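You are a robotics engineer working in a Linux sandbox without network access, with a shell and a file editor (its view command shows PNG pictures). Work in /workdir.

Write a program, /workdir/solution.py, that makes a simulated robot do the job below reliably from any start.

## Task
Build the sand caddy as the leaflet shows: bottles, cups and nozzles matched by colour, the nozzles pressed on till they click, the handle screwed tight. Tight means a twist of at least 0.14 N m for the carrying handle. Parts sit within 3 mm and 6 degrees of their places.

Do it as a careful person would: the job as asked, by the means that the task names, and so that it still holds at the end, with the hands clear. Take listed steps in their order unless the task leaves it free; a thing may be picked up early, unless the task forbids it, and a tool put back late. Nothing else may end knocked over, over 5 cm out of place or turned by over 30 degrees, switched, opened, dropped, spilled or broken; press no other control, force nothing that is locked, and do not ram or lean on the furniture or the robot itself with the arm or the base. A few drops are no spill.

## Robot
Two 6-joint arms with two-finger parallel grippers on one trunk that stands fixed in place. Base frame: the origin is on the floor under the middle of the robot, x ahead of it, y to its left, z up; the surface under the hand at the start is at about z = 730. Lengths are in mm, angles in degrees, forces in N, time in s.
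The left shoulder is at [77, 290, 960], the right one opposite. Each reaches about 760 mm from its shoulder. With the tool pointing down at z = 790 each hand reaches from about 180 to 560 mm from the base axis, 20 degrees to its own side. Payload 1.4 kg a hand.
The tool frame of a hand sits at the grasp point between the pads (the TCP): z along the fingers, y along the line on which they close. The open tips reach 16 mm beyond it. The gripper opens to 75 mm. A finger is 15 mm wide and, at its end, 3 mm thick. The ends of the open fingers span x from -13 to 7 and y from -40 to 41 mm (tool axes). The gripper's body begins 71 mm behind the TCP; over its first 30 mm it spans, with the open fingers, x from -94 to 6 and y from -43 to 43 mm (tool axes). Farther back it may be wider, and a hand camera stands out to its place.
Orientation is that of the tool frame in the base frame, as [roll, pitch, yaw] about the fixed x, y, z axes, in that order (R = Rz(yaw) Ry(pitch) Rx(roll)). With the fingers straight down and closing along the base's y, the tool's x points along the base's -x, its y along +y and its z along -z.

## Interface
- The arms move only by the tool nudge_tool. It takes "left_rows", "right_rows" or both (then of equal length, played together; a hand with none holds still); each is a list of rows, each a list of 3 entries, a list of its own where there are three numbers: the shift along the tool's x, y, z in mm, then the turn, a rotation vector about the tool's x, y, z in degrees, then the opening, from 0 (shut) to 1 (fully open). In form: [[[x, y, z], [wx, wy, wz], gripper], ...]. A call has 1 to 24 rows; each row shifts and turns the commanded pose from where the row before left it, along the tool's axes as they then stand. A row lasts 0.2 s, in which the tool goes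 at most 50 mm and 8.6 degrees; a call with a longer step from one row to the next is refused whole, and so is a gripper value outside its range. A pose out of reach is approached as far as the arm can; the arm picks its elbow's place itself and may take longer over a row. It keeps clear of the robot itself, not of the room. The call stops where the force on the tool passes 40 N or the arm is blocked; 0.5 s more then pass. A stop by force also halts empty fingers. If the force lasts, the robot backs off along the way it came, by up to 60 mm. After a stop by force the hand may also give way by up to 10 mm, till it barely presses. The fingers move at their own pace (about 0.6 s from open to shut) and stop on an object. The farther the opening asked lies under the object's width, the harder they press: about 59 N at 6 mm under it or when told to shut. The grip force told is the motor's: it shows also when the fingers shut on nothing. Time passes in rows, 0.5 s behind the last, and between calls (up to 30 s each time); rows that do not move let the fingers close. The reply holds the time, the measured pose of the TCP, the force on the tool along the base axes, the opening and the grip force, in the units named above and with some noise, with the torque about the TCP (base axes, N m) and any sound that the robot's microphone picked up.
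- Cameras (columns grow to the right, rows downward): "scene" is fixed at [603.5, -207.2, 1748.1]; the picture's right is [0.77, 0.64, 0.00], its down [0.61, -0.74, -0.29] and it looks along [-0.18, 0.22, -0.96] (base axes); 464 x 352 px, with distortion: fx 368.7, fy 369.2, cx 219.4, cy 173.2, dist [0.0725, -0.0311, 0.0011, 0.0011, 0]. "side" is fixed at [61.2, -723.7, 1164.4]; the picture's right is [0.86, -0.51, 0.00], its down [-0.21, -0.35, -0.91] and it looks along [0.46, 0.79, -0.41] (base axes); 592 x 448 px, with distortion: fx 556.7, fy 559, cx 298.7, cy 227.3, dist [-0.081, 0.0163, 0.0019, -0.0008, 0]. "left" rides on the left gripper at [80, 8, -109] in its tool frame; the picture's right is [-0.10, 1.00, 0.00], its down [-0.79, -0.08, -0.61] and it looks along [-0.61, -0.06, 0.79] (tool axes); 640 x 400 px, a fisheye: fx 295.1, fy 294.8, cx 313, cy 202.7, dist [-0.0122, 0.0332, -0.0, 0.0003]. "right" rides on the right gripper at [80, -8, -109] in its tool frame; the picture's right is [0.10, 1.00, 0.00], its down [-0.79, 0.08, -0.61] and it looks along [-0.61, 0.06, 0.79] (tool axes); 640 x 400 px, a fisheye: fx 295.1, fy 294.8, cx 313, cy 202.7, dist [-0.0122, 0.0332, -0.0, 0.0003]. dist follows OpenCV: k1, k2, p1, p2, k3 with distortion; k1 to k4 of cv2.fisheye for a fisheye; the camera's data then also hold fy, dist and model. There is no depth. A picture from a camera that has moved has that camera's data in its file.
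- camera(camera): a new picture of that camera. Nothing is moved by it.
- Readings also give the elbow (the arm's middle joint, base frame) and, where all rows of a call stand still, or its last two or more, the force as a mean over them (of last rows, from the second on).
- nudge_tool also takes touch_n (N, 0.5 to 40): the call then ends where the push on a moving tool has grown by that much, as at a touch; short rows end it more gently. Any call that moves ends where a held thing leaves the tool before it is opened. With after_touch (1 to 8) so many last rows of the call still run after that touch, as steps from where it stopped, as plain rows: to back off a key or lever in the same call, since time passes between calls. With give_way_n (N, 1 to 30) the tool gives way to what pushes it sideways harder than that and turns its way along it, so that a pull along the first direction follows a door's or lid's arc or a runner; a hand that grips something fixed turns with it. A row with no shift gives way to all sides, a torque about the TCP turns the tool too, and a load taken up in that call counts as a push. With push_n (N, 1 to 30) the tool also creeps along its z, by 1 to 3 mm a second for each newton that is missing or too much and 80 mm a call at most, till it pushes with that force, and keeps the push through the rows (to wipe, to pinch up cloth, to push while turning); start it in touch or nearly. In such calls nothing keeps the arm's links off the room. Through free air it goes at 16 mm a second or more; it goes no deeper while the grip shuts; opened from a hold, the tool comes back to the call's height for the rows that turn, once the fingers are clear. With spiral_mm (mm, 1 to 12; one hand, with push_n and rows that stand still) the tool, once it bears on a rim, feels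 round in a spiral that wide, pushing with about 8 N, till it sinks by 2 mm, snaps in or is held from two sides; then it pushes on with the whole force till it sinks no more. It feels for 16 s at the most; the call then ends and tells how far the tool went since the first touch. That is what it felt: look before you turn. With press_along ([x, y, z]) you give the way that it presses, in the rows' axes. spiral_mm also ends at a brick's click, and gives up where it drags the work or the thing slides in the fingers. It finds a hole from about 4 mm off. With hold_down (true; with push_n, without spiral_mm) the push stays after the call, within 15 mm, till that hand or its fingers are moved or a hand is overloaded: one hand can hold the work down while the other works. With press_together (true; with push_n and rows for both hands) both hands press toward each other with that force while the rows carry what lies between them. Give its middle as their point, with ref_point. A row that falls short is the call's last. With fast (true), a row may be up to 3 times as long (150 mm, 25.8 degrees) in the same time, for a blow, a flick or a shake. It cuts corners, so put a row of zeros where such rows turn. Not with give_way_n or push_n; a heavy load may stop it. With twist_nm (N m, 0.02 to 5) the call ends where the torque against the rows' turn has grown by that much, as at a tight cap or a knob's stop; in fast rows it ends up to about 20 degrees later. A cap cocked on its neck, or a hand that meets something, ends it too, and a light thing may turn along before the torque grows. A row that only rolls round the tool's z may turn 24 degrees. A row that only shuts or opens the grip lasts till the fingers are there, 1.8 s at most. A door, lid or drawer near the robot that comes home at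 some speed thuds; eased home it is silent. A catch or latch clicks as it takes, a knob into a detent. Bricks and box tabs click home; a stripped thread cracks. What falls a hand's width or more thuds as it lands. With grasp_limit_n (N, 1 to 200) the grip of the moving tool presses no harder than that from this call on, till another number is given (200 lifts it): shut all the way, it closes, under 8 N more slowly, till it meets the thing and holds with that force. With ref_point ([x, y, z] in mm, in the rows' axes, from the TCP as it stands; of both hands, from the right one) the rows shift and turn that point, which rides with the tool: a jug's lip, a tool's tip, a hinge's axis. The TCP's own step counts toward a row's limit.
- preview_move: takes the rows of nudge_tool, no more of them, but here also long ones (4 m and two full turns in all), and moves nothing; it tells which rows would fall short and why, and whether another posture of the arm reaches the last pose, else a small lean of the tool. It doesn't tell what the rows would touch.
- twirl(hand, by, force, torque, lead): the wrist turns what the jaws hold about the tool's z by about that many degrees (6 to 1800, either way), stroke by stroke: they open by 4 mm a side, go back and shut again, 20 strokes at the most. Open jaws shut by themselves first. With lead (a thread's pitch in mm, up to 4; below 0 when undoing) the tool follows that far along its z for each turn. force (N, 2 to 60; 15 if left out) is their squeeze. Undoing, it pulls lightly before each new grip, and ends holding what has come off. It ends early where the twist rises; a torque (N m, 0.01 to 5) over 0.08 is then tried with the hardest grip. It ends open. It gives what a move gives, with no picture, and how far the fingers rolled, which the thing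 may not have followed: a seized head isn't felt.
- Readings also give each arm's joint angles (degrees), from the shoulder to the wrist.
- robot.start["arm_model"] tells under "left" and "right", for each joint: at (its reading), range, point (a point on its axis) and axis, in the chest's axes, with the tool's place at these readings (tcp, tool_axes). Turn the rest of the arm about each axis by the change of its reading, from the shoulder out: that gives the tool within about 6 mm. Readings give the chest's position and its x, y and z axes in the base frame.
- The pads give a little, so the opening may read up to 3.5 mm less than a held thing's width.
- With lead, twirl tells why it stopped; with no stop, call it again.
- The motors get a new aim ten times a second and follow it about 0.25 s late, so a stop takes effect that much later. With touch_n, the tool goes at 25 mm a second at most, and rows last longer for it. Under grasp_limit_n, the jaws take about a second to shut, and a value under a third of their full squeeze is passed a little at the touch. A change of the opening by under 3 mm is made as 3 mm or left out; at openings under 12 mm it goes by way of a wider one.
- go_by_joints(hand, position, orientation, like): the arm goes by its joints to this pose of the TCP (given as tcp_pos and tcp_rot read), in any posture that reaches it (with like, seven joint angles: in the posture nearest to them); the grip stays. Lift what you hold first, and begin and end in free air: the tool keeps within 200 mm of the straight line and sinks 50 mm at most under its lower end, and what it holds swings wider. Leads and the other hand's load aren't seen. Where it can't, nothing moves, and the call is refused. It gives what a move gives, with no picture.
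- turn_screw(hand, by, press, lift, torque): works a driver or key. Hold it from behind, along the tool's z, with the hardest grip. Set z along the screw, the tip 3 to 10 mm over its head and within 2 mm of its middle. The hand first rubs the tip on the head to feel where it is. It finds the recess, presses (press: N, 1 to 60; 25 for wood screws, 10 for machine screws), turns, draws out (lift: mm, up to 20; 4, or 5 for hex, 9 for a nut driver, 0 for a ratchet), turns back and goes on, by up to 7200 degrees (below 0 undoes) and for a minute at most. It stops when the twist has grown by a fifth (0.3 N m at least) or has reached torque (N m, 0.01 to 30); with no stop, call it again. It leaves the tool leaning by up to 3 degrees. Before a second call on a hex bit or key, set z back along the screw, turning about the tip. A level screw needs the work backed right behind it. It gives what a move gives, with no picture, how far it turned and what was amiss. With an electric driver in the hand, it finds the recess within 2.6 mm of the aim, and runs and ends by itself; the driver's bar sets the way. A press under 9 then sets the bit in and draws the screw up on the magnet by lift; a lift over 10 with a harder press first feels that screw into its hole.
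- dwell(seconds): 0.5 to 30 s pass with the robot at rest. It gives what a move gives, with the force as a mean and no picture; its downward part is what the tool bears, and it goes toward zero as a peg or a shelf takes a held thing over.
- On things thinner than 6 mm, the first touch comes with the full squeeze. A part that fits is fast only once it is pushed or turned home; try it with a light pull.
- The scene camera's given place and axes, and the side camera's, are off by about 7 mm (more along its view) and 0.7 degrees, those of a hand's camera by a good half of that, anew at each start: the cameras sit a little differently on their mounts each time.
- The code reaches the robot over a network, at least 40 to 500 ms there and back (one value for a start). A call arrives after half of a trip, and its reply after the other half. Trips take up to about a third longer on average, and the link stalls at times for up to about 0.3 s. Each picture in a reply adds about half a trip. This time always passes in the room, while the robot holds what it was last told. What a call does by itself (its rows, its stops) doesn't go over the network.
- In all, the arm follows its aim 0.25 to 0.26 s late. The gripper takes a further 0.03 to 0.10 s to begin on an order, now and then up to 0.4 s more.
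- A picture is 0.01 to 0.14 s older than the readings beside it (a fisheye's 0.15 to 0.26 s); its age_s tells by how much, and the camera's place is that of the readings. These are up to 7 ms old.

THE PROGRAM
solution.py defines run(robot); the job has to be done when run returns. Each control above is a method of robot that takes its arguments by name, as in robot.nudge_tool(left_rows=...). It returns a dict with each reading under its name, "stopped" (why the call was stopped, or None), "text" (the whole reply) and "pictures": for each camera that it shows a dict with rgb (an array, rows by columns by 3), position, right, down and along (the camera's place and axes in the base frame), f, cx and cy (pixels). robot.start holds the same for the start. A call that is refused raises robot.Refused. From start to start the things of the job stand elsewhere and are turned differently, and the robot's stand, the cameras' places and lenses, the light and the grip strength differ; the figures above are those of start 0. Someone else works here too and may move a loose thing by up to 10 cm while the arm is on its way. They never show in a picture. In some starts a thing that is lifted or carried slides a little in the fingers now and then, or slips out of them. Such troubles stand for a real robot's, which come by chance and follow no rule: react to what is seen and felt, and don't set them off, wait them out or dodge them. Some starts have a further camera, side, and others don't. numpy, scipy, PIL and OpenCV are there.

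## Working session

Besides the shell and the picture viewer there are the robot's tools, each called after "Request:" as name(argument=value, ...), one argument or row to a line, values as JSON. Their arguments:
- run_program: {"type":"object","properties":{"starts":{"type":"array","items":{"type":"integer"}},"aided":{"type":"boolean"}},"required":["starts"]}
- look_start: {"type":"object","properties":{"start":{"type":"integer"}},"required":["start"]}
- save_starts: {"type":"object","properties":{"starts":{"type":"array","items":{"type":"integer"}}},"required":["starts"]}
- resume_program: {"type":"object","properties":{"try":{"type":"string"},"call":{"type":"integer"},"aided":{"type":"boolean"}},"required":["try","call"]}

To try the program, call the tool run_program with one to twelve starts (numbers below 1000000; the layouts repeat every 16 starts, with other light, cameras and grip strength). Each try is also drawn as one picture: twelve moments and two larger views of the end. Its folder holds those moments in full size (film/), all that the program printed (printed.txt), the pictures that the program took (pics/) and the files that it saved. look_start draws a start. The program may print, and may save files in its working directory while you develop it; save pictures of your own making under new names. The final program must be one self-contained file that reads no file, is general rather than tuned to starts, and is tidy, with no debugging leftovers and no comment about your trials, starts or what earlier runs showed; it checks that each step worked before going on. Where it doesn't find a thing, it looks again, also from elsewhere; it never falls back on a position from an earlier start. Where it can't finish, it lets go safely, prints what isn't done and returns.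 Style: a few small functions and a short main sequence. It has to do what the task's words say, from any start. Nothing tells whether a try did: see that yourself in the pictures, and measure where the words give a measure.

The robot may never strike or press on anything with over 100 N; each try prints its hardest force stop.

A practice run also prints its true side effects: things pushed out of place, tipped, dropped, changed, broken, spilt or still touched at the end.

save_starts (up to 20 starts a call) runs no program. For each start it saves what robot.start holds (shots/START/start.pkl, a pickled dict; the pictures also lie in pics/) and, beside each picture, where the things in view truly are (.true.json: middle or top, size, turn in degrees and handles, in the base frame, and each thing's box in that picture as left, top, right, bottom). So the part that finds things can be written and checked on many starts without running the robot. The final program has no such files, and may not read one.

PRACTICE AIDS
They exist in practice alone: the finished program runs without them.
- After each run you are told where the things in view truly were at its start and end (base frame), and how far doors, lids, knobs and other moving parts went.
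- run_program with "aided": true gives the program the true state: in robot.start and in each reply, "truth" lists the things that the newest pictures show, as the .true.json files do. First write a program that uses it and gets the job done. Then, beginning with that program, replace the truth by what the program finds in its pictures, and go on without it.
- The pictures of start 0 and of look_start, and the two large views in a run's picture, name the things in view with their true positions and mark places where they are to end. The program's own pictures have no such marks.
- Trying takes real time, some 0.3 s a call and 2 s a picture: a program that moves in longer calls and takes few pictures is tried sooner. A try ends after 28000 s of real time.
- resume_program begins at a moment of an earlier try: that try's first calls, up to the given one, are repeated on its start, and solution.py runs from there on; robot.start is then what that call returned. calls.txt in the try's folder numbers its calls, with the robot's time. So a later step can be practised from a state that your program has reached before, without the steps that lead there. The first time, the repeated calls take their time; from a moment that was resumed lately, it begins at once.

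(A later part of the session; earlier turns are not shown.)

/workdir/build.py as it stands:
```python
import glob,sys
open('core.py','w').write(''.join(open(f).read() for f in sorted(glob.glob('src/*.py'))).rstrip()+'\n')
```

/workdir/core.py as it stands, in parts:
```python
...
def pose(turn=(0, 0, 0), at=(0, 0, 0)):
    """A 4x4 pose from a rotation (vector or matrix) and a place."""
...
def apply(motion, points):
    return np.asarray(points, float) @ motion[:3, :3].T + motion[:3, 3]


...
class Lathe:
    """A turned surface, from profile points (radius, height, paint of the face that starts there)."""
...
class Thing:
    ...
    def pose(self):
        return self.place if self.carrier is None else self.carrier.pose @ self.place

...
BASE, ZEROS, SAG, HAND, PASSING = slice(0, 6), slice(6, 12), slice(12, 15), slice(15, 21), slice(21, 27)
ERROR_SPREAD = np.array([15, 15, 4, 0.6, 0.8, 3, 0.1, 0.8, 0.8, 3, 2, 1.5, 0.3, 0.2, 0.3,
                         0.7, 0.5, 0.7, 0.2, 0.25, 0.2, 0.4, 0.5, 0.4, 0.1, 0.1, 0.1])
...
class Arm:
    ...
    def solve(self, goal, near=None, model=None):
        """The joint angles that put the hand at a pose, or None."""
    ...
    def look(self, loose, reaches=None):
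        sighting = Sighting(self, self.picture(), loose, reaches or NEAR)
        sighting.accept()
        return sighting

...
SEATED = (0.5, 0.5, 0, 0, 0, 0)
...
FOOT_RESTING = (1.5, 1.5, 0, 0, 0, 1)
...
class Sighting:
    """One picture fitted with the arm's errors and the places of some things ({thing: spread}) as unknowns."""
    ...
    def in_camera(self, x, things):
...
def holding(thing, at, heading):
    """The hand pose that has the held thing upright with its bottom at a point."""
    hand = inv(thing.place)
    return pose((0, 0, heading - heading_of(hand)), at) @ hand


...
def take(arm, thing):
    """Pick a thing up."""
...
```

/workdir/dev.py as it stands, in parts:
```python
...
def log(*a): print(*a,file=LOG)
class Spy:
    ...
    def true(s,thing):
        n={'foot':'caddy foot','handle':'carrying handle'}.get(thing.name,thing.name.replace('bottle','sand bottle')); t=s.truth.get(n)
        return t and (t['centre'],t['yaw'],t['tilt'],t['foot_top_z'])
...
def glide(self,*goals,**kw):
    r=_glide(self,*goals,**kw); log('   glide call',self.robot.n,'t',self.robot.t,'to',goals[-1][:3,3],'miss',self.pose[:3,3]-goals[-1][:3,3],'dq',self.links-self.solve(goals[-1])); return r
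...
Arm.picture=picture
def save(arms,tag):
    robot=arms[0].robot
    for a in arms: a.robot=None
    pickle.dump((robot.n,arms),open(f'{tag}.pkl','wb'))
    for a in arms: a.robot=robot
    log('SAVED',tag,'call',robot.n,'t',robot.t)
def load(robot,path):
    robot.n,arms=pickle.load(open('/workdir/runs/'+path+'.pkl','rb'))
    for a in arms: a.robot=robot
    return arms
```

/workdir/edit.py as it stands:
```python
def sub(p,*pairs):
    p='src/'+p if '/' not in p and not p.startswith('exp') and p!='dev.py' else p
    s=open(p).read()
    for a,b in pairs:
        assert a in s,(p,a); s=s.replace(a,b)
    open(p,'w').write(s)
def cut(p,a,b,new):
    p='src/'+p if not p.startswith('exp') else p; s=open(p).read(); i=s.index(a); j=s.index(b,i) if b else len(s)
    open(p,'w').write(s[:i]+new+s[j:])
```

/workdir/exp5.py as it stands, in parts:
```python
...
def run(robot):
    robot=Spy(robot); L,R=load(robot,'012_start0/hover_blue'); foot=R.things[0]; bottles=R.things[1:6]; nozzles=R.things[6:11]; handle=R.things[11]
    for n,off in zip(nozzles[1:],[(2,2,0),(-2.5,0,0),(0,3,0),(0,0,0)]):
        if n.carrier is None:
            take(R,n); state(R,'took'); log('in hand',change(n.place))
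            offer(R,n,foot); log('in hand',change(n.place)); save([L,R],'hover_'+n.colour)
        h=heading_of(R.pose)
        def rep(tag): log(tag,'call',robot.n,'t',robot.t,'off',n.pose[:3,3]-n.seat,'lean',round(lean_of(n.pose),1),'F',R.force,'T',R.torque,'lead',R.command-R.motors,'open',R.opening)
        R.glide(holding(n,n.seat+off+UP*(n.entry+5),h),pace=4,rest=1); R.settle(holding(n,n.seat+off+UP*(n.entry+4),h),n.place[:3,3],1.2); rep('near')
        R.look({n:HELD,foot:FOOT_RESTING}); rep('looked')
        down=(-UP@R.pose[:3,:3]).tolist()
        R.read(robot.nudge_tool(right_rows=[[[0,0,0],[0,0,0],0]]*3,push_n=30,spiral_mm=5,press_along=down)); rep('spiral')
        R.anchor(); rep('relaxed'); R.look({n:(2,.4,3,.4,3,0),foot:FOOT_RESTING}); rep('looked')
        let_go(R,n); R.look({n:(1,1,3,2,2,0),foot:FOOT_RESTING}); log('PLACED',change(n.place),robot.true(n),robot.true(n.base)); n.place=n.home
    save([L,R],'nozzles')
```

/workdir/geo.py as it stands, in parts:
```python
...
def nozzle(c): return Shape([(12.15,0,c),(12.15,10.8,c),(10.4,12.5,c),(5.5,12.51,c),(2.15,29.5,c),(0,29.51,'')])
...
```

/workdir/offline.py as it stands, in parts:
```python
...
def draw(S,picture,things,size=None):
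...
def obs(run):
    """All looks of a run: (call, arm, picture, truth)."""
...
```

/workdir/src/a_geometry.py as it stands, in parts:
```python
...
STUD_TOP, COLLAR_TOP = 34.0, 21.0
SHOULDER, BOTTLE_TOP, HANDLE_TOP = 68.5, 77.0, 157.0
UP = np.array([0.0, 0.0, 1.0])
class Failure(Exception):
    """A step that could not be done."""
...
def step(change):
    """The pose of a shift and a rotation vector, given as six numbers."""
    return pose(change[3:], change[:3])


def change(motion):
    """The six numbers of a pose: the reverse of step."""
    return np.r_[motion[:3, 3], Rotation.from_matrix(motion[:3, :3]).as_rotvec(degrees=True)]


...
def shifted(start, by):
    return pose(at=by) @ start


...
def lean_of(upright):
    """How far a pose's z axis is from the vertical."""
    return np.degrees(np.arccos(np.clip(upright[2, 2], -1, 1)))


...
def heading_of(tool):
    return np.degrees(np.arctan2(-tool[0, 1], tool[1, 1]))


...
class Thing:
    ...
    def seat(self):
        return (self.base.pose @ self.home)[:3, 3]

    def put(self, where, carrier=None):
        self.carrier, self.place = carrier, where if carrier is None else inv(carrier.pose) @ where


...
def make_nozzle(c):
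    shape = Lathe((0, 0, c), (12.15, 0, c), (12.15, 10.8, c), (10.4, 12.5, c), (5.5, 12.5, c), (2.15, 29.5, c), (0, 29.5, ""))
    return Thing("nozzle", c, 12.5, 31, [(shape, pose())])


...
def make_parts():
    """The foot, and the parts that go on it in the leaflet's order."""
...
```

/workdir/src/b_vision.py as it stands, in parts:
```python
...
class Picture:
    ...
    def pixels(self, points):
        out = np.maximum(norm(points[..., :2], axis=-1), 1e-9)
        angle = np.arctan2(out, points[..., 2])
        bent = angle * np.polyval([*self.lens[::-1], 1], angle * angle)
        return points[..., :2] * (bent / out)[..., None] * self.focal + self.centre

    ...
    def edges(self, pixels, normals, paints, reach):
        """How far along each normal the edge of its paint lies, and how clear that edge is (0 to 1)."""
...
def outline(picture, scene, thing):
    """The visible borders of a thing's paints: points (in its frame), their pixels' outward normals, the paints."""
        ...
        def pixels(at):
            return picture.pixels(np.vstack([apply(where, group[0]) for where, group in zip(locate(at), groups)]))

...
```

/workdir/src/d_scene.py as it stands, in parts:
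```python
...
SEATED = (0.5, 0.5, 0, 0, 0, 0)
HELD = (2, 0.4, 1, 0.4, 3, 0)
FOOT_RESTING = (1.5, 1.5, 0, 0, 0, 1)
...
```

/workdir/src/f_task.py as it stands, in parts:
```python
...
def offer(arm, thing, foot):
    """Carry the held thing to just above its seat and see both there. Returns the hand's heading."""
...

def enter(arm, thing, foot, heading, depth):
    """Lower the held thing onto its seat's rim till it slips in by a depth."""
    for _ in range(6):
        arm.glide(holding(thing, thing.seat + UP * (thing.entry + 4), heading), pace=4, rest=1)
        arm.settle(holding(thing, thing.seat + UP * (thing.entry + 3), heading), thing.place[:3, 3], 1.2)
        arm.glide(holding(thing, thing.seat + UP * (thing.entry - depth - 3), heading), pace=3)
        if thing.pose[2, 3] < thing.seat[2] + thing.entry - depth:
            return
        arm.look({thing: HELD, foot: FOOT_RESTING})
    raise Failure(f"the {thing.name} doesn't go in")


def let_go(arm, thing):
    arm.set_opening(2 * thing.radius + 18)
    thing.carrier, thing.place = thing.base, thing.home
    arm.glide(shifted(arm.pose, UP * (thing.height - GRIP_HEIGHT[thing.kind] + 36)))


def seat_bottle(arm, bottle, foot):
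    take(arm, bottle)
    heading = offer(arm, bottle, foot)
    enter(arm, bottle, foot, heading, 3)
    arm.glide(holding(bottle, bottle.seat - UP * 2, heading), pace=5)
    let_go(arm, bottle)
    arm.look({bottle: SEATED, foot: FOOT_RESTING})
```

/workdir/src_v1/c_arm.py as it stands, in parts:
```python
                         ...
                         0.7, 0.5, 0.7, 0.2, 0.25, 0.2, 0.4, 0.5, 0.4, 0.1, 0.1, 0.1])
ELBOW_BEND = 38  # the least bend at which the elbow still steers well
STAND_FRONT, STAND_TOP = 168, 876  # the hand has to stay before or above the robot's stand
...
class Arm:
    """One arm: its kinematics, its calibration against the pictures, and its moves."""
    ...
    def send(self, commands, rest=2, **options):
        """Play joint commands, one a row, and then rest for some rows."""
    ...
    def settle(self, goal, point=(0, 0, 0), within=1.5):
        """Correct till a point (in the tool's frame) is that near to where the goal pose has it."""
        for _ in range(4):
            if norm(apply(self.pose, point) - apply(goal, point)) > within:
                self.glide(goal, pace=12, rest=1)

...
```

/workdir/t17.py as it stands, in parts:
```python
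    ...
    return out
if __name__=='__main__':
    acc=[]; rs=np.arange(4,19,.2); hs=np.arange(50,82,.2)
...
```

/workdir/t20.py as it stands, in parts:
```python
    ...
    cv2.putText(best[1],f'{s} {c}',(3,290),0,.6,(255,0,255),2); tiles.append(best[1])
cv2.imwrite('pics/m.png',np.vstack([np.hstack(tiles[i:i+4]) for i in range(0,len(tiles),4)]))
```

View /workdir/runs/013_start0/film.png

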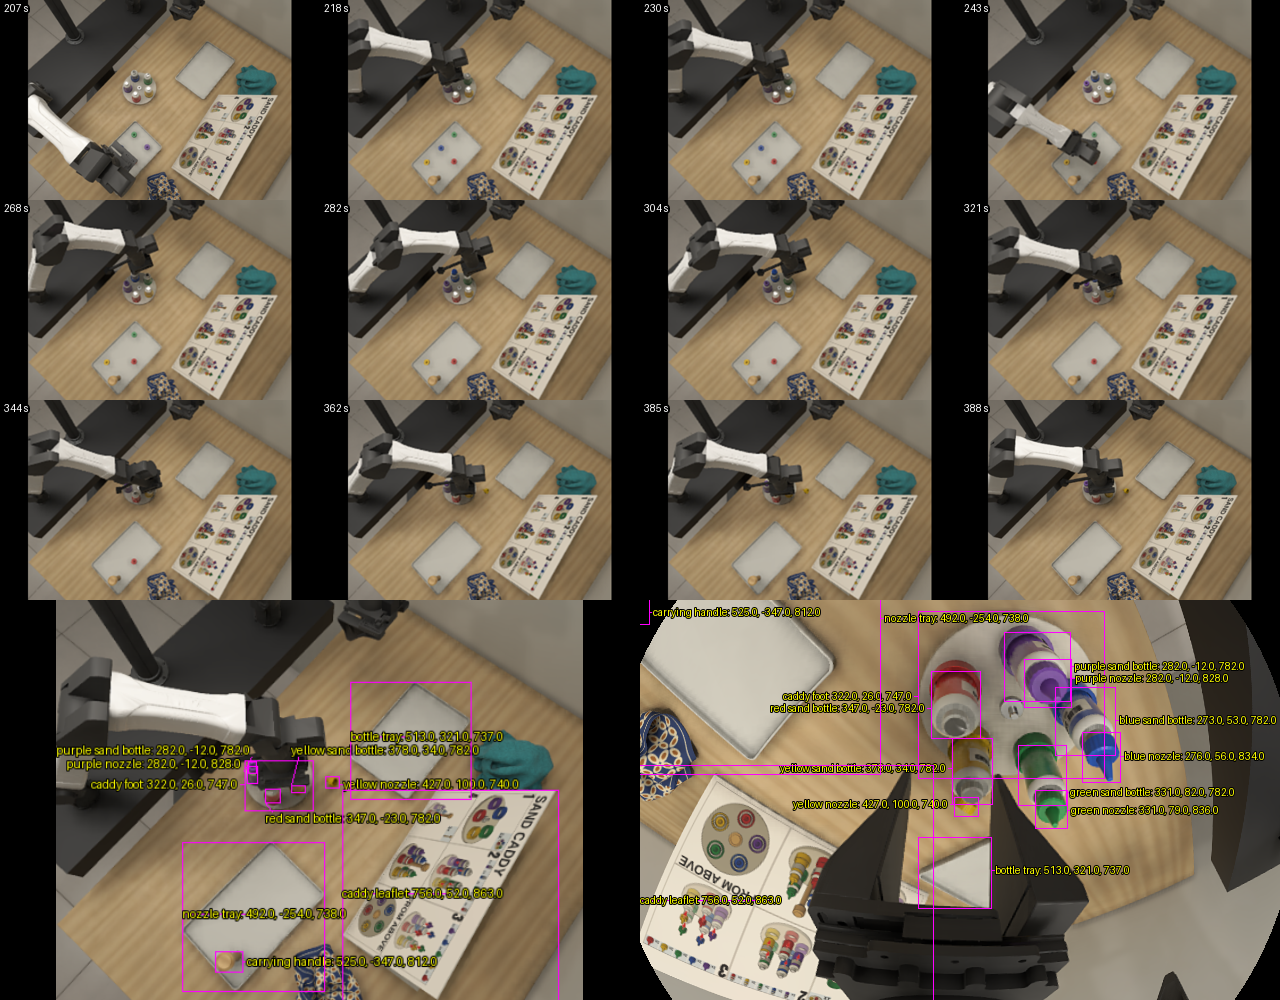

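```bash
cd /workdir && cat > t24.py <<'E'
from offline import *
from scipy.optimize import least_squares
O={c:(A,p) for r in('012_start0','013_start0') for c,A,p,T in obs(r) if (r[2]=='2')==(c<=193)}
cases=[]
def th(A,n): return [t for t in A.things if t.name==n][0]
for c,col in((160,'purple'),(186,'blue'),(205,'green'),(225,'yellow'),(249,'red')): A,p=O[c]; t=th(A,col+' nozzle'); t.place[2,3]=734; cases.append((A,p,t,(3,3,.2,0,0,0)))
for cs,col in(((165,166,171),'purple'),((192,196),'blue'),((210,216),'green'),((232,237),'yellow'),((254,260),'red')):
    pl=th(O[cs[0]][0],col+' nozzle').place.copy()
    for c in cs: A,p=O[c]; t=th(A,col+' nozzle'); t.place=pl.copy(); cases.append((A,p,t,(2,.4,.4,.3,1,0)))
A,p=O[183]; t=th(A,'purple nozzle'); t.place=pose(at=(0,0,68)); A.errors=Sighting(A,p,{A.things[0]:FOOT_RESTING}).x[:27]; cases.append((A,p,t,(1.5,1.5,.2,.3,.3,0)))
def shape(q,c): return [(Lathe((0,0,c),(q[0]-.4,0,c),(q[0],.4,c),(q[0],q[1],c),(q[2],q[3],c),(q[4],q[3],c),(q[5],q[6],c),(0,q[6],'')),pose())]
q=np.array([12.15,10.8,10.4,12.5,5.5,2.15,29.5])
if __name__=='__main__':
  for it in range(8):
    H=np.diag([1,1,1,1,1,1,1])*2.; g=np.zeros(7); ms=[];zs=[]
    for A,p,t,sp in cases:
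        t.surfaces=shape(q,t.colour); S=Sighting(A,p,{t:sp},(8,5,3,2,2)); ms.append(S.match[t]); zs.append(S.x[29])
        scene=dict(zip(S.things,S.in_camera(S.x,S.things))); W=scene[t]; pts,n,pa=outline(p,scene,t); uv=p.pixels(apply(W,pts)); off,w=p.edges(uv,n,pa,2.5); w=w/(1+(off/.8)**2)
        prof=t.surfaces[0][0].points; rh=np.c_[norm(pts[:,:2],axis=1),pts[:,2]]
        a,d=prof[:-1],np.diff(prof,axis=0); s=np.clip(((rh[:,None]-a)*d).sum(2)/((d*d).sum(1)+1e-9),0,1); k=norm(rh[:,None]-a-s[...,None]*d,axis=2).argmin(1); s=s[np.arange(len(k)),k][:,None]
        J=[]
        for e in np.eye(7):
            p2=shape(q+.01*e,t.colour)[0][0].points; r2=p2[k]*(1-s)+p2[k+1]*s; P2=np.c_[pts[:,:2]*(r2[:,:1]/rh[:,:1]),r2[:,1]]; J.append(((p.pixels(apply(W,P2))-uv)*n).sum(1)/.01)
        J=np.array(J).T; K=np.array([((p.pixels(apply(S.in_camera(S.x+.01*e,[t])[0],pts))-uv)*n).sum(1)/.01 for e in np.eye(len(S.x))]).T
        cov=np.diag(np.r_[0*A.errors,np.array(sp)[np.array(sp)>0]**2]); cov[:27,:27]=A.doubt; cov[PASSING]=cov[:,PASSING]=0; cov[PASSING,PASSING]=np.diag(ERROR_SPREAD[PASSING]**2); mean=np.r_[A.errors,0*S.x[27:]]; mean[PASSING]=0
        Wi=inv(np.diag(.6**2/(w+1e-6))+K@cov@K.T); r=off+K@(S.x-mean); H+=J.T@Wi@J; g+=J.T@Wi@r
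    q=q+np.linalg.solve(H,g); print(q,np.sqrt(np.diag(inv(H))),np.mean(ms).round(3),np.array(zs))
  tiles=[draw(Sighting(A,p,{t:sp}),p,[t],320) for A,p,t,sp in cases]; tiles+=[0*tiles[0]]*(-len(tiles)%5)
  cv2.imwrite('pics/m.png',np.vstack([np.hstack(tiles[i:i+5]) for i in range(0,len(tiles),5)]))
E
python3 t24.py
```

```text
[12.12 11.37 10.84 12.94  5.79  2.1  30.18] [0.04 0.11 0.43 0.39 0.13 0.05 0.12] 0.836 [ 0.03  0.03  0.05  0.02  0.    0.2   0.18  0.22  0.   -0.    0.07  0.08  0.17  0.12  0.02 -0.04  0.05]
[12.12 11.45 10.83 12.97  5.82  2.08 30.36] [0.04 0.12 0.26 0.28 0.11 0.05 0.1 ] 0.889 [ 0.02  0.    0.02 -0.03 -0.02 -0.   -0.01 -0.09  0.16  0.14 -0.16 -0.17  0.11  0.1  -0.18 -0.22  0.06]
[12.12 11.47 10.84 12.98  5.84  2.07 30.4 ] [0.04 0.11 0.28 0.29 0.11 0.05 0.1 ] 0.882 [ 0.01 -0.    0.01 -0.03 -0.02 -0.06 -0.07 -0.16  0.19  0.17 -0.19 -0.21  0.02  0.   -0.17 -0.2   0.06]
[12.12 11.46 10.84 12.98  5.85  2.07 30.41] [0.04 0.11 0.28 0.29 0.11 0.05 0.1 ] 0.881 [ 0.01 -0.    0.01 -0.04 -0.02 -0.08 -0.09 -0.17  0.17  0.16 -0.18 -0.2  -0.   -0.02 -0.17 -0.21  0.06]
[12.12 11.47 10.84 12.97  5.85  2.07 30.41] [0.04 0.11 0.28 0.29 0.11 0.05 0.1 ] 0.881 [ 0.01 -0.    0.01 -0.04 -0.02 -0.08 -0.09 -0.17  0.17  0.16 -0.19 -0.2  -0.01 -0.03 -0.17 -0.21  0.06]
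[12.12 11.46 10.85 12.97  5.85  2.07 30.41] [0.04 0.11 0.28 0.29 0.11 0.05 0.1 ] 0.88 [ 0.01 -0.    0.01 -0.04 -0.02 -0.08 -0.09 -0.17  0.17  0.16 -0.19 -0.2  -0.01 -0.03 -0.17 -0.21  0.06]
[12.12 11.46 10.86 12.96  5.85  2.07 30.41] [0.04 0.11 0.28 0.29 0.11 0.05 0.1 ] 0.879 [ 0.01 -0.    0.01 -0.04 -0.02 -0.08 -0.09 -0.17  0.18  0.16 -0.2  -0.2  -0.01 -0.03 -0.17 -0.21  0.06]
[12.12 11.46 10.89 12.93  5.86  2.07 30.41] [0.04 0.11 0.28 0.29 0.11 0.05 0.1 ] 0.877 [ 0.01 -0.    0.01 -0.04 -0.02 -0.09 -0.09 -0.17  0.18  0.16 -0.19 -0.2  -0.01 -0.03 -0.17 -0.21  0.07]
```

View /workdir/pics/m.png

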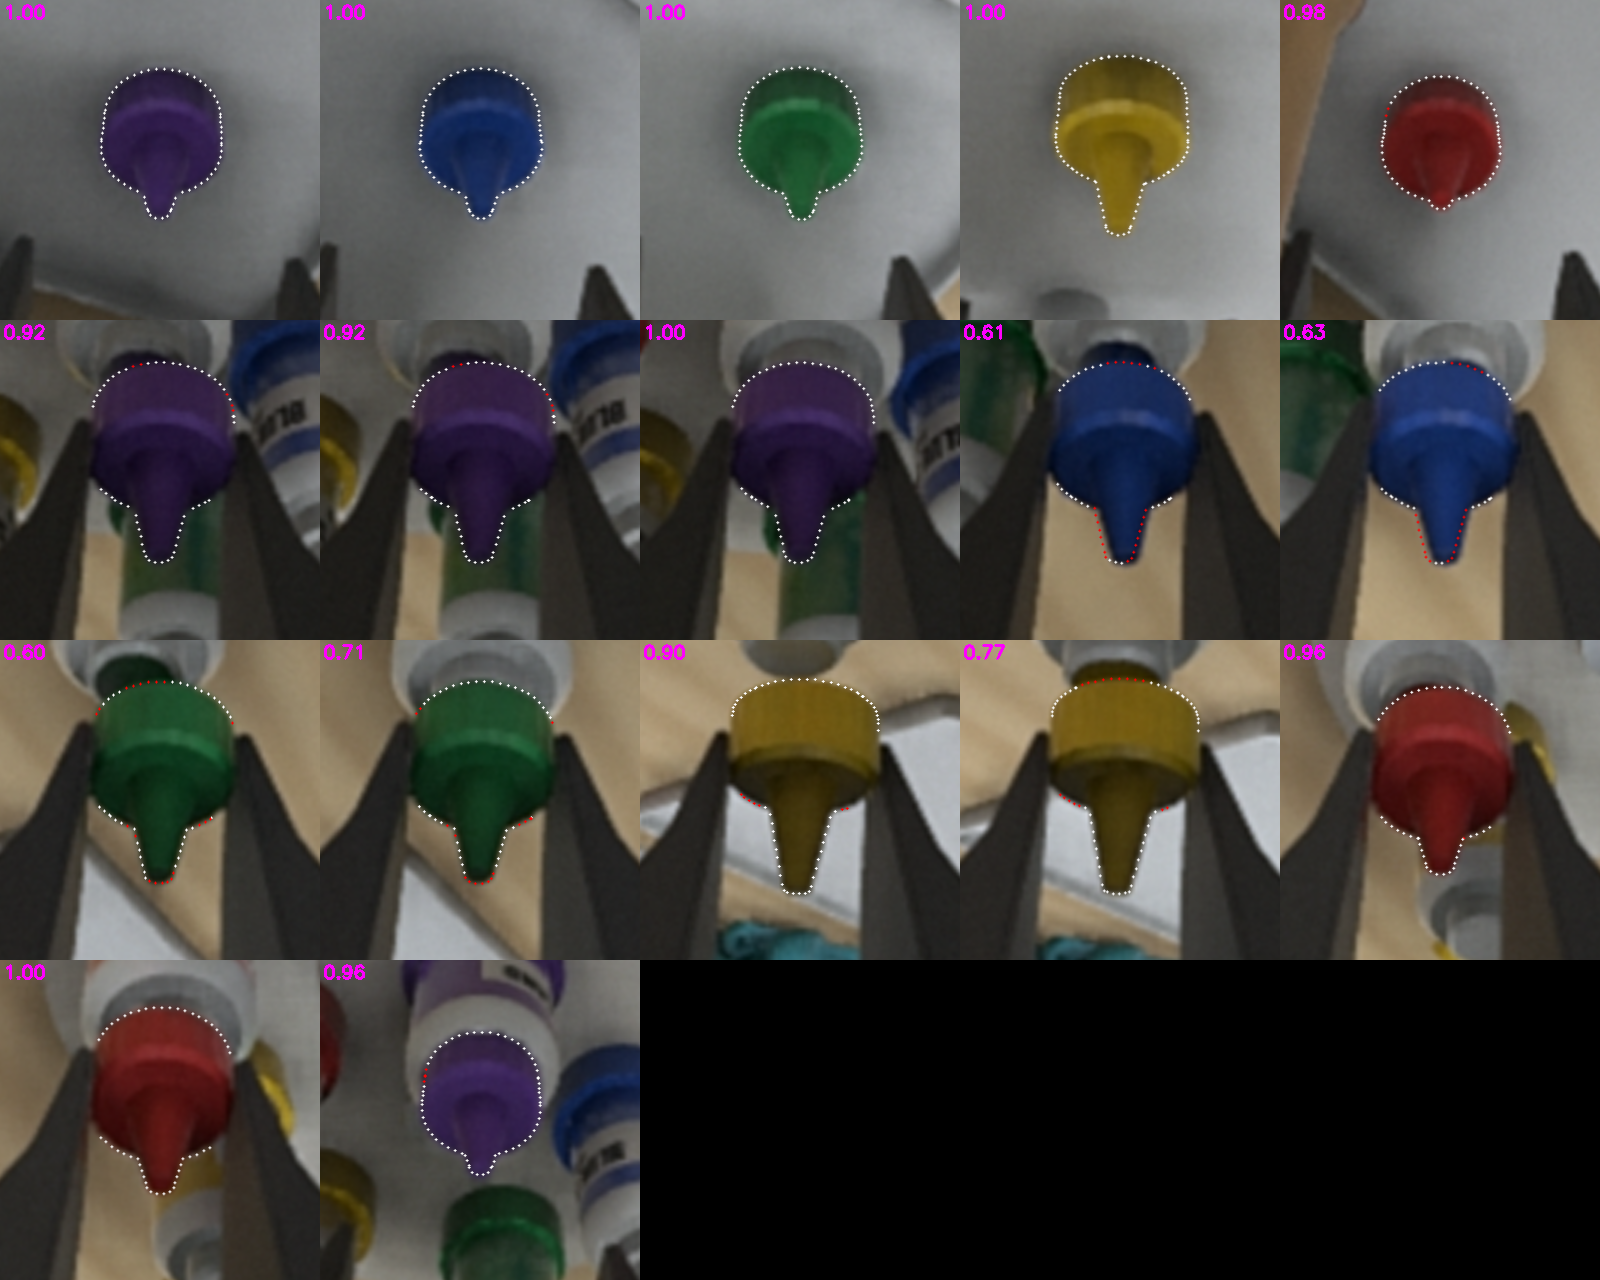

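```bash
cd /workdir && python3 - <<'E'
from edit import *
sub('a_geometry.py',('Lathe((0, 0, c), (12.15, 0, c), (12.15, 10.8, c), (10.4, 12.5, c), (5.5, 12.5, c), (2.15, 29.5, c), (0, 29.5, ""))','Lathe((0, 0, c), (12.1, 0, c), (12.1, 11.5, c), (10.9, 13, c), (5.85, 13, c), (2.1, 30.4, c), (0, 30.4, ""))'),
('SHOULDER, BOTTLE_TOP, HANDLE_TOP = 68.5','SHOULDER, BOTTLE_TOP, HANDLE_TOP = 68.2'))
sub('dev.py',('''    for a in arms: a.robot=robot
    return arms''','''    for a in arms: a.robot=robot
    f,B,N,H=make_parts()
    for t,new in zip(arms[0].things,[f,*B,*N,H]): t.surfaces,t.home,t.entry=new.surfaces,new.home,new.entry
    return arms'''))
E
python3 build.py; cat > exp5.py <<'E'
from dev import *
def run(robot):
    robot=Spy(robot); L,R=load(robot,'012_start0/hover_blue'); foot=R.things[0]; bottles=R.things[1:6]; nozzles=R.things[6:11]; handle=R.things[11]
    n=nozzles[1]; n.place=step([1.77,0,17.84,0,-168.37,0.06]); h=heading_of(R.pose); H=(2,.4,.4,.6,1,0)
    def rep(tag): log(tag,'call',robot.n,'off',n.pose[:3,3]-n.seat,'lean',round(lean_of(n.pose),1),'F',R.force,'T',R.torque)
    R.glide(holding(n,n.seat+UP*(n.entry+5),h),pace=4); R.look({n:H,foot:FOOT_RESTING,n.base:SEATED}); log(change(n.place),change(n.base.place)); rep('looked')
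    rng=np.random.default_rng(0)
    for k in range(30):
        off=np.r_[rng.uniform(-1.2,1.2,2),0]
        R.glide(holding(n,n.seat+off+UP*(n.entry+3),h),pace=3,rest=1)
        R.glide(holding(n,n.seat+off+UP*(n.entry-4),h),pace=3); rep('PECK')
        if (n.pose[:3,3]-n.seat)[2]<n.entry-.5 or k%10==9: R.look({n:H,foot:FOOT_RESTING,n.base:SEATED}); log(change(n.place),change(n.base.place)); rep('looked')
E
```

```text
(no output)
```

Request:
resume_program(
  try="012_start0",
  call=193,
  aided=true,
)

```text
start 0: the program ran to its end; ended at 329 s after 81 calls; force stops 0; side effects: caddy nozzle blue is still touched; picture: runs/014_start0/film.png
truly, at the start (base frame, mm): caddy foot middle [512.0, 38.0, 747.0], turned 28.0 degrees; red sand bottle middle [553.0, 227.0, 772.0], turned -140.0 degrees; yellow sand bottle middle [553.0, 415.0, 772.0], turned -65.0 degrees; green sand bottle middle [555.0, 321.0, 772.0], turned -90.0 degrees; blue sand bottle middle [295.0, 350.0, 768.0], turned 129.0 degrees; purple sand bottle middle [469.0, 275.0, 772.0], turned -65.0 degrees; red nozzle middle [532.0, -252.0, 749.0], turned -94.0 degrees; yellow nozzle middle [440.0, -332.0, 749.0], turned -94.0 degrees; green nozzle middle [454.0, -163.0, 749.0], turned -94.0 degrees; blue nozzle middle [448.0, -247.0, 749.0], turned -94.0 degrees; purple nozzle middle [536.0, -167.0, 749.0], turned -94.0 degrees; carrying handle middle [525.0, -347.0, 812.0], turned -94.0 degrees; nozzle tray middle [492.0, -254.0, 738.0], turned -94.0 degrees; bottle tray middle [513.0, 321.0, 737.0], turned -90.0 degrees
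truly, at the end (base frame, mm): caddy foot middle [322.0, 26.0, 747.0], turned 26.0 degrees; red sand bottle middle [347.0, -23.0, 782.0], turned -140.0 degrees; yellow sand bottle middle [377.0, 34.0, 782.0], turned -118.0 degrees; green sand bottle middle [330.0, 81.0, 782.0], turned -172.0 degrees; blue sand bottle middle [273.0, 53.0, 782.0], turned 48.0 degrees; purple sand bottle middle [282.0, -12.0, 782.0], turned -115.0 degrees; red nozzle middle [532.0, -252.0, 749.0], turned -94.0 degrees; yellow nozzle middle [440.0, -332.0, 749.0], turned -94.0 degrees; green nozzle middle [454.0, -163.0, 749.0], turned -94.0 degrees; blue nozzle middle [275.0, 55.0, 837.0], turned -61.0 degrees; purple nozzle middle [282.0, -12.0, 828.0], turned -54.0 degrees; carrying handle middle [525.0, -347.0, 812.0], turned -94.0 degrees; bottle tray middle [513.0, 321.0, 737.0], turned -90.0 degrees; nozzle tray middle [492.0, -254.0, 738.0], turned -94.0 degrees
```

```bash
cd /workdir && grep -v "   glide" runs/014_start0/dev.txt | cut -c1-230
```

```text
   fit 1 call 195 blue nozzle:0.79/56 foot:0.87/272 blue bottle:0.61/70 moved [ 0.08  0.09  0.01 -0.36  0.07  0.12 -0.12  0.02 -0.1  -0.01] pass [-0.03  0.   -0.11] 0.1s
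[   1.71   -0.     17.84   -0.05 -168.3    -0.46] [-45.67 -33.21  14.     0.     0.     0.  ]
looked call 195 off [-1.45  0.02 12.5 ] lean 0.6 F [-1.1  0.1  0.1] T [-0.01  0.04  0.02]
PECK call 197 off [ 0.09 -1.15  7.78] lean 0.3 F [-0.9 -0.7  2.2] T [-0.01 -0.01 -0.04]
   fit 2 call 198 blue nozzle:1.00/55 foot:0.87/279 blue bottle:0.58/66 moved [-0.12  0.22  0.06 -0.68 -0.04  0.01 -0.23 -0.05  0.87  0.37] pass [-0.06 -0.01 -0.2 ] 0.1s
[   1.8     0.03   17.76   -0.16 -168.33   -1.46] [-44.8  -32.85  14.     0.     0.     0.  ]
looked call 198 off [-0.48 -0.54  7.98] lean 0.4 F [-0.9 -0.7  2.2] T [-0.01 -0.01 -0.04]
PECK call 200 off [-0.69 -0.46  7.9 ] lean 0.1 F [0.3 1.8 2.3] T [-0.06 -0.01 -0.01]
   fit 3 call 201 blue nozzle:1.00/55 foot:0.89/281 blue bottle:0.61/66 moved [-0.02  0.07  0.04 -0.57  0.07 -0.31 -0.07  0.01  0.28  0.04] pass [-0.01 -0.03 -0.11] 0.1s
[   1.83   -0.05   17.71   -0.24 -168.24   -2.3 ] [-44.52 -32.8   14.     0.     0.     0.  ]
looked call 201 off [-0.58 -0.59  7.85] lean 0.6 F [0.3 1.8 2.3] T [-0.06 -0.01 -0.01]
PECK call 203 off [ 0.23 -0.04  8.1 ] lean 0.2 F [-1.7 -2.3  2.3] T [-0.02 -0.01 -0.07]
   fit 4 call 204 blue nozzle:1.00/55 foot:0.86/287 blue bottle:0.52/71 moved [-0.02 -0.01  0.03 -0.29  0.09  0.04  0.04 -0.02 -0.16  0.72] pass [-0.03  0.01 -0.15] 0.1s
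[   1.88   -0.13   17.67   -0.28 -168.15   -2.73] [-44.69 -32.09  14.     0.     0.     0.  ]
looked call 204 off [-0.4  -0.52  8.2 ] lean 0.5 F [-1.7 -2.3  2.3] T [-0.02 -0.01 -0.07]
PECK call 206 off [-0.21 -0.19  8.62] lean 0.1 F [-0.5 -0.1  1.7] T [-0.05  0.04 -0.02]
PECK call 208 off [-0.22  1.02  9.1 ] lean 0.3 F [ 0.  -1.1  3.7] T [-0.03  0.05  0.  ]
PECK call 210 off [-0.39 -0.94  8.16] lean 0.3 F [-1.1  1.9  2. ] T [-0.03 -0.01  0.01]
   fit 5 call 211 blue nozzle:1.00/55 foot:0.84/291 blue bottle:0.56/71 moved [ 0.01 -0.04  0.02 -0.09  0.18  0.13 -0.03  0.08  0.05 -0.01] pass [-0.01  0.01 -0.04] 0.1s
[   1.91   -0.2    17.64   -0.29 -167.96   -2.86] [-44.64 -32.1   14.     0.     0.     0.  ]
looked call 211 off [-0.37 -0.74  8.07] lean 0.5 F [-1.1  1.9  2. ] T [-0.03 -0.01  0.01]
PECK call 213 off [ 0.66 -0.65  8.02] lean 0.1 F [-1.3  1.2  2. ] T [-0.04  0.01  0.02]
   fit 6 call 214 blue nozzle:1.00/55 foot:0.86/290 blue bottle:0.54/72 moved [-0.   -0.01  0.01  0.    0.08  0.04  0.21 -0.09  0.21  0.61] pass [0.04 0.01 0.13] 0.1s
[   1.93   -0.2    17.63   -0.29 -167.88   -2.86] [-44.43 -31.48  14.     0.     0.     0.  ]
looked call 214 off [-0.27 -0.88  7.81] lean 0.1 F [-1.3  1.2  2. ] T [-0.04  0.01  0.02]
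PECK call 216 off [ 0.86 -1.55  7.76] lean 0.2 F [-0.7  1.1  2.5] T [-0.05  0.   -0.02]
   fit 7 call 217 blue nozzle:1.00/55 foot:0.87/289 blue bottle:0.56/75 moved [-0.01 -0.01  0.   -0.04  0.02  0.37  0.29 -0.01  0.49  0.34] pass [0.01 0.05 0.05] 0.1s
[   1.95   -0.23   17.62   -0.3  -167.87   -2.92] [-43.94 -31.14  14.     0.     0.     0.  ]
looked call 217 off [-0.12 -1.05  7.83] lean 0.2 F [-0.7  1.1  2.5] T [-0.05  0.   -0.02]
PECK call 219 off [-0.09 -1.11  7.95] lean 0.2 F [-1.  -1.3  0.9] T [-0.05  0.05 -0.01]
   fit 8 call 220 blue nozzle:1.00/55 foot:0.84/291 blue bottle:0.58/73 moved [ 0.02  0.   -0.02  0.03  0.    0.09 -0.08 -0.02  0.14  0.09] pass [-0.03  0.01 -0.09] 0.1s
[   1.93   -0.22   17.65   -0.29 -167.86   -2.87] [-43.8  -31.06  14.     0.     0.     0.  ]
looked call 220 off [-0.15 -0.9   8.09] lean 0.3 F [-1.  -1.3  0.9] T [-0.05  0.05 -0.01]
PECK call 222 off [-0.06  0.66  8.44] lean 0.2 F [ 0.1 -0.2  2.5] T [-0.04  0.03  0.  ]
   fit 9 call 223 blue nozzle:1.00/55 foot:0.84/289 blue bottle:0.51/76 moved [ 0.01 -0.   -0.    0.01  0.04 -0.58 -0.07  0.11 -0.38  0.44] pass [ 0.01 -0.06 -0.04] 0.1s
[   1.93   -0.22   17.65   -0.29 -167.82   -2.86] [-44.18 -30.61  14.     0.     0.     0.  ]
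looked call 223 off [ 0.11 -0.35  8.38] lean 0.2 F [ 0.1 -0.2  2.5] T [-0.04  0.03  0.  ]
PECK call 225 off [-2.58 -1.48  7.64] lean 0.1 F [-1.4 -0.3  1. ] T [ 0.01 -0.03  0.  ]
   fit 10 call 226 blue nozzle:1.00/55 foot:0.86/289 blue bottle:0.16/73 moved [ 0.03  0.01 -0.02  0.04 -0.03 -0.03 -0.31  0.04 -0.2  -0.51] pass [-0.06 -0.01 -0.21] 0.1s
[   1.9    -0.2    17.68   -0.28 -167.85   -2.8 ] [-44.18 -30.61  14.     0.     0.     0.  ]
looked call 226 off [-2.27 -1.25  7.82] lean 0.1 F [-1.4 -0.3  1. ] T [ 0.01 -0.03  0.  ]
PECK call 228 off [-0.81  0.71  9.13] lean 0.2 F [ 0.1 -0.4  4.7] T [-0.07  0.04  0.01]
PECK call 230 off [-0.07  0.26  9.39] lean 0.1 F [-1.   1.6  4.7] T [-0.04  0.05 -0.01]
PECK call 232 off [0.15 0.47 9.42] lean 0.1 F [-1.8 -0.2  4.5] T [-0.06  0.04 -0.02]
PECK call 234 off [-0.02  0.15  9.42] lean 0.1 F [0.2 1.7 4.6] T [-0.07  0.07 -0.03]
PECK call 236 off [0.2  0.12 9.5 ] lean 0.1 F [-0.8  2.6  6. ] T [-0.07  0.03  0.  ]
PECK call 238 off [0.03 0.45 9.19] lean 0.1 F [ 0.8 -0.1  6.5] T [-0.06  0.04  0.01]
PECK call 240 off [-0.05  0.32  9.58] lean 0.2 F [0.4 1.6 5.1] T [-0.07  0.04 -0.03]
PECK call 242 off [-0.31 -0.34  8.24] lean 0.3 F [-1.3 -0.6  1.9] T [-0.01  0.02  0.  ]
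   fit 11 call 243 blue nozzle:1.00/55 foot:0.85/287 blue bottle:0.57/74 moved [ 0.03 -0.03 -0.    0.13  0.11  0.46  0.21 -0.2  -0.66 -0.3 ] pass [-0.02  0.06 -0.09] 0.1s
[   1.9    -0.2    17.68   -0.26 -167.74   -2.61] [-44.83 -30.91  14.     0.     0.     0.  ]
looked call 243 off [-0.33 -0.61  8.13] lean 0.5 F [-1.3 -0.6  1.9] T [-0.01  0.02  0.  ]
PECK call 245 off [-0.39 -1.05  7.33] lean 0.3 F [1.2 1.3 3.4] T [-0.05  0.03  0.04]
   fit 12 call 246 blue nozzle:1.00/55 foot:0.85/288 blue bottle:0.55/71 moved [-0.03 -0.01  0.02  0.07  0.02  0.01  0.33  0.11  0.17 -0.38] pass [0.04 0.02 0.08] 0.1s
[   1.93   -0.18   17.66   -0.25 -167.72   -2.5 ] [-44.67 -31.29  14.     0.     0.     0.  ]
looked call 246 off [-0.4  -0.86  7.16] lean 0.4 F [1.2 1.3 3.4] T [-0.05  0.03  0.04]
PECK call 248 off [-0.76 -1.42  7.47] lean 0.4 F [0.7 1.1 1. ] T [-0.03  0.03 -0.01]
   fit 13 call 249 blue nozzle:1.00/55 foot:0.87/289 blue bottle:0.56/72 moved [ 0.   -0.    0.01  0.02  0.05  0.13 -0.06 -0.02  0.22 -0.42] pass [ 0.03 -0.    0.18] 0.1s
[   1.95   -0.18   17.64   -0.24 -167.67   -2.47] [-44.44 -31.71  14.     0.     0.     0.  ]
looked call 249 off [-0.46 -0.91  7.36] lean 0.5 F [0.7 1.1 1. ] T [-0.03  0.03 -0.01]
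PECK call 251 off [-0.39 -0.43  7.42] lean 0.1 F [0.2 1.  2.1] T [0.   0.01 0.03]
   fit 14 call 252 blue nozzle:1.00/55 foot:0.86/288 blue bottle:0.54/72 moved [-0.03 -0.01  0.02  0.05  0.   -0.36 -0.04  0.03  0.05  0.18] pass [ 0.01 -0.04  0.  ] 0.1s
[   1.97   -0.18   17.62   -0.23 -167.66   -2.4 ] [-44.39 -31.53  14.     0.     0.     0.  ]
looked call 252 off [-0.35 -0.8   7.61] lean 0.1 F [0.2 1.  2.1] T [0.   0.01 0.03]
PECK call 254 off [1.69 2.92 9.43] lean 0.7 F [ 0.1 -1.5  2.6] T [-0.09  0.04  0.  ]
PECK call 256 off [-0.5   0.37  8.91] lean 0.1 F [0.1 0.2 3.6] T [-0.05  0.02  0.01]
PECK call 258 off [-1.75 -0.41  7.23] lean 0.1 F [1.1 0.2 3. ] T [-0.01 -0.03  0.  ]
   fit 15 call 259 blue nozzle:1.00/55 foot:0.87/286 blue bottle:0.58/71 moved [ 0.01 -0.01  0.01  0.06  0.09 -0.49 -0.4   0.04 -0.23 -0.48] pass [-0.05 -0.06 -0.19] 0.1s
[   1.98   -0.17   17.61   -0.22 -167.58   -2.31] [-44.62 -32.01  14.     0.     0.     0.  ]
looked call 259 off [-0.58 -0.67  7.46] lean 0.2 F [1.1 0.2 3. ] T [-0.01 -0.03  0.  ]
PECK call 261 off [-0.65 -0.78  7.56] lean 0.2 F [-0.5 -0.5  1. ] T [-0.06 -0.01  0.  ]
   fit 16 call 262 blue nozzle:1.00/55 foot:0.88/285 blue bottle:0.55/69 moved [-0.03 -0.01  0.02  0.02  0.03 -0.01 -0.04  0.01 -0.04 -0.15] pass [-0.03  0.   -0.14] 0.1s
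[   2.01   -0.17   17.58   -0.22 -167.55   -2.28] [-44.66 -32.16  14.     0.     0.     0.  ]
looked call 262 off [-0.51 -0.74  7.54] lean 0.3 F [-0.5 -0.5  1. ] T [-0.06 -0.01  0.  ]
PECK call 264 off [-0.02 -0.78  7.81] lean 0.2 F [0.3 1.3 3.4] T [-0.06  0.    0.02]
   fit 17 call 265 blue nozzle:1.00/55 foot:0.86/287 blue bottle:0.53/70 moved [ 0.02 -0.01 -0.02  0.03 -0.03  0.19  0.23 -0.06 -0.01  0.12] pass [0.03 0.03 0.09] 0.1s
[   1.99   -0.18   17.6    -0.22 -167.58   -2.24] [-44.67 -32.04  14.     0.     0.     0.  ]
looked call 265 off [-0.47 -0.78  7.56] lean 0.2 F [0.3 1.3 3.4] T [-0.06  0.    0.02]
PECK call 267 off [-0.06 -0.82  7.72] lean 0.3 F [0.7 0.8 1.4] T [-0.01 -0.01  0.01]
   fit 18 call 268 blue nozzle:1.00/55 foot:0.85/289 blue bottle:0.56/72 moved [ 0.02  0.   -0.01  0.01 -0.   -0.02 -0.23 -0.07  0.18  0.46] pass [-0.03 -0.01 -0.07] 0.1s
[   1.98   -0.17   17.62   -0.21 -167.58   -2.22] [-44.5  -31.58  14.     0.     0.     0.  ]
looked call 268 off [-0.3  -0.83  7.87] lean 0.3 F [0.7 0.8 1.4] T [-0.01 -0.01  0.01]
PECK call 270 off [-0.53 -0.45  8.15] lean 0.0 F [-0.9 -1.1  2. ] T [-0.01  0.01 -0.01]
   fit 19 call 271 blue nozzle:1.00/55 foot:0.84/287 blue bottle:0.51/74 moved [ 0.01 -0.   -0.01  0.01  0.03  0.16  0.08  0.01 -0.41 -0.06] pass [-0.05  0.03 -0.2 ] 0.1s
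[   1.98   -0.17   17.63   -0.21 -167.55   -2.2 ] [-44.91 -31.64  14.     0.     0.     0.  ]
looked call 271 off [-0.48 -0.66  8.29] lean 0.0 F [-0.9 -1.1  2. ] T [-0.01  0.01 -0.01]
PECK call 273 off [0.31 1.45 9.81] lean 0.6 F [1.9 0.1 5.5] T [-0.08  0.01 -0.02]
   fit 20 call 274 blue nozzle:1.00/55 foot:0.87/273 blue bottle:0.57/77 moved [ 0.17  0.01 -0.08 -0.    0.04 -0.26 -0.21  0.06  0.24 -0.26] pass [-0.03 -0.03 -0.13] 0.1s
[   1.84   -0.16   17.73   -0.21 -167.52   -2.2 ] [-44.67 -31.89  14.     0.     0.     0.  ]
looked call 274 off [0.91 1.79 9.67] lean 0.5 F [1.9 0.1 5.5] T [-0.08  0.01 -0.02]
```

```bash
cd /workdir && python3 - <<'E'
from edit import *
sub('a_geometry.py',('Lathe((0, 0, c), (12.1, 0, c), (12.1, 11.5, c), (10.9, 13, c), (5.85, 13, c), (2.1, 30.4, c), (0, 30.4, ""))','Lathe((0, 0, c), (12.3, 0, c), (12.3, 11.7, c), (11, 13.2, c), (5.95, 13.2, c), (2.1, 31, c), (0, 31, ""))'))
sub('d_scene.py',('HELD = (2, 0.4, 1, 0.4, 3, 0)','HELD = (2, 0.5, 1, 1, 2, 0)'))
sub('c_arm.py',('ELBOW_BEND =','GIVE = 0.15  # mm that the hand gives, unread, for a newton\nELBOW_BEND ='))
cut('f_task.py','def enter(','def let_go','''def lower(arm, thing, heading, aim):
    """Lower the held thing from just above a point till it bears on something. Returns how far below the point that is."""
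    arm.glide(holding(thing, aim + UP * 5, heading), pace=5, rest=1)
    arm.settle(holding(thing, aim + UP * 4, heading), thing.place[:3, 3], 1.2)
    for depth in range(6, 30, 6):
        arm.glide(holding(thing, aim - UP * depth, heading), pace=3)
        if thing.pose[2, 3] > aim[2] - depth + 2.5:
            break
    return aim[2] - thing.pose[2, 3] - GIVE * arm.force[2]


def enter(arm, thing, foot):
    """Set the held thing into its seat. A touch on the rim tells what the camera can't: how far away the thing is."""
    for _ in range(3):
        heading = offer(arm, thing, foot)
        axes, rim = pose((0, 0, heading))[:3, :3], thing.seat + UP * thing.entry
        sunk = lower(arm, thing, heading, rim + axes @ (0, 5, 0))
        sight = (thing.pose - arm.pose @ arm.mount)[:3, 3]
        if abs(sunk) < 5:
            thing.put(shifted(thing.pose, sight * sunk / sight[2]), arm)
            for aside in ((0, 0, 0), (0, 0, 0), (1.3, 0, 0), (-1.3, 0, 0), (0, 1.3, 0), (0, -1.3, 0)):
                if lower(arm, thing, heading, rim + axes @ aside) > 1.1:
                    return heading
        arm.glide(shifted(arm.pose, UP * 15))
    raise Failure(f"the {thing.name} doesn't go in")


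''')
cut('f_task.py','def seat_bottle',None,'''def seat_bottle(arm, bottle, foot):
    take(arm, bottle)
    enter(arm, bottle, foot)
    let_go(arm, bottle)
    arm.look({bottle: SEATED, foot: FOOT_RESTING})


def press_nozzle(arm, nozzle, foot):
    take(arm, nozzle)
    for _ in range(3):
        heading = enter(arm, nozzle, foot)
        for force in (10, 16, 21, 26, 30, 33, 36):
            arm.send([arm.links + arm.lead_for(-UP * force, nozzle.place[:3, 3])], rest=3)
            if "snap" in arm.reply["text"] or "click" in arm.reply["text"]:
                arm.glide(holding(nozzle, nozzle.seat, heading), pace=2)
                let_go(arm, nozzle)
                arm.look({nozzle: (1, 1, 3, 2, 2, 0), foot: FOOT_RESTING})
                return
        arm.glide(holding(nozzle, nozzle.seat + UP * (nozzle.entry + 12), heading), pace=4)
    raise Failure(f"the {nozzle.name} doesn't click")
''')
sub('dev.py',('def save(arms,tag):','''_lower=core.lower
def lower(arm,thing,heading,aim):
    r=_lower(arm,thing,heading,aim); ax=pose((0,0,heading))[:3,:3]
    log(f'LOWER {thing.name} call {arm.robot.n} aim',(aim-thing.seat)@ax,'at',(thing.pose[:3,3]-thing.seat)@ax,f'sunk {r:.2f} lean {lean_of(thing.pose):.1f} F',arm.force); return r
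core.lower=lower
_lead=Arm.lead_for
def lead_for(arm,force,point):
    t=[t for t in arm.things if t.carrier is arm]
    if t and t[0].base: log(f'   push {force} call {arm.robot.n} now at',t[0].pose[:3,3]-t[0].seat,'F',arm.force,'T',arm.torque,'open',arm.opening)
    return _lead(arm,force,point)
Arm.lead_for=lead_for
def save(arms,tag):'''))
E
python3 build.py; cat > exp5.py <<'E'
from dev import *
def run(robot):
    robot=Spy(robot); L,R=load(robot,'011_start0/bottles'); foot=R.things[0]; bottles=R.things[1:6]; nozzles=R.things[6:11]; handle=R.things[11]
    for n in nozzles:
        press_nozzle(R,n,foot); log('PLACED',change(n.place),robot.true(n),robot.true(n.base)); n.place=n.home
    save([L,R],'nozzles')
E
```

```text
(no output)
```

Request:
resume_program(
  try="011_start0",
  call=157,
  aided=true,
)

```text
start 0: the program ran to its end; ended at 491 s after 237 calls; force stops 0; side effects: none; picture: runs/015_start0/film.png
truly, at the start (base frame, mm): caddy foot middle [512.0, 38.0, 747.0], turned 28.0 degrees; red sand bottle middle [553.0, 227.0, 772.0], turned -140.0 degrees; yellow sand bottle middle [553.0, 415.0, 772.0], turned -65.0 degrees; green sand bottle middle [555.0, 321.0, 772.0], turned -90.0 degrees; blue sand bottle middle [295.0, 350.0, 768.0], turned 129.0 degrees; purple sand bottle middle [469.0, 275.0, 772.0], turned -65.0 degrees; red nozzle middle [532.0, -252.0, 749.0], turned -94.0 degrees; yellow nozzle middle [440.0, -332.0, 749.0], turned -94.0 degrees; green nozzle middle [454.0, -163.0, 749.0], turned -94.0 degrees; blue nozzle middle [448.0, -247.0, 749.0], turned -94.0 degrees; purple nozzle middle [536.0, -167.0, 749.0], turned -94.0 degrees; carrying handle middle [525.0, -347.0, 812.0],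 turned -94.0 degrees; nozzle tray middle [492.0, -254.0, 738.0], turned -94.0 degrees; bottle tray middle [513.0, 321.0, 737.0], turned -90.0 degrees
truly, at the end (base frame, mm): caddy foot middle [322.0, 26.0, 747.0], turned 26.0 degrees; red sand bottle middle [347.0, -24.0, 782.0], turned -140.0 degrees; yellow sand bottle middle [377.0, 34.0, 782.0], turned -115.0 degrees; green sand bottle middle [330.0, 81.0, 782.0], turned -171.0 degrees; blue sand bottle middle [272.0, 53.0, 782.0], turned 49.0 degrees; purple sand bottle middle [282.0, -13.0, 782.0], turned -116.0 degrees; red nozzle middle [347.0, -24.0, 827.0], turned -95.0 degrees; yellow nozzle middle [377.0, 34.0, 828.0], turned -39.0 degrees; green nozzle middle [330.0, 81.0, 827.0], turned -57.0 degrees; blue nozzle middle [272.0, 53.0, 827.0], turned -62.0 degrees; purple nozzle middle [282.0, -13.0, 827.0], turned -56.0 degrees; carrying handle middle [525.0, -347.0, 812.0], turned -94.0 degrees; nozzle tray middle [492.0, -254.0, 738.0], turned -94.0 degrees; bottle tray middle [513.0, 321.0, 737.0], turned -90.0 degrees; caddy leaflet middle [756.0, 52.0, 863.0], turned -86.0 degrees
```

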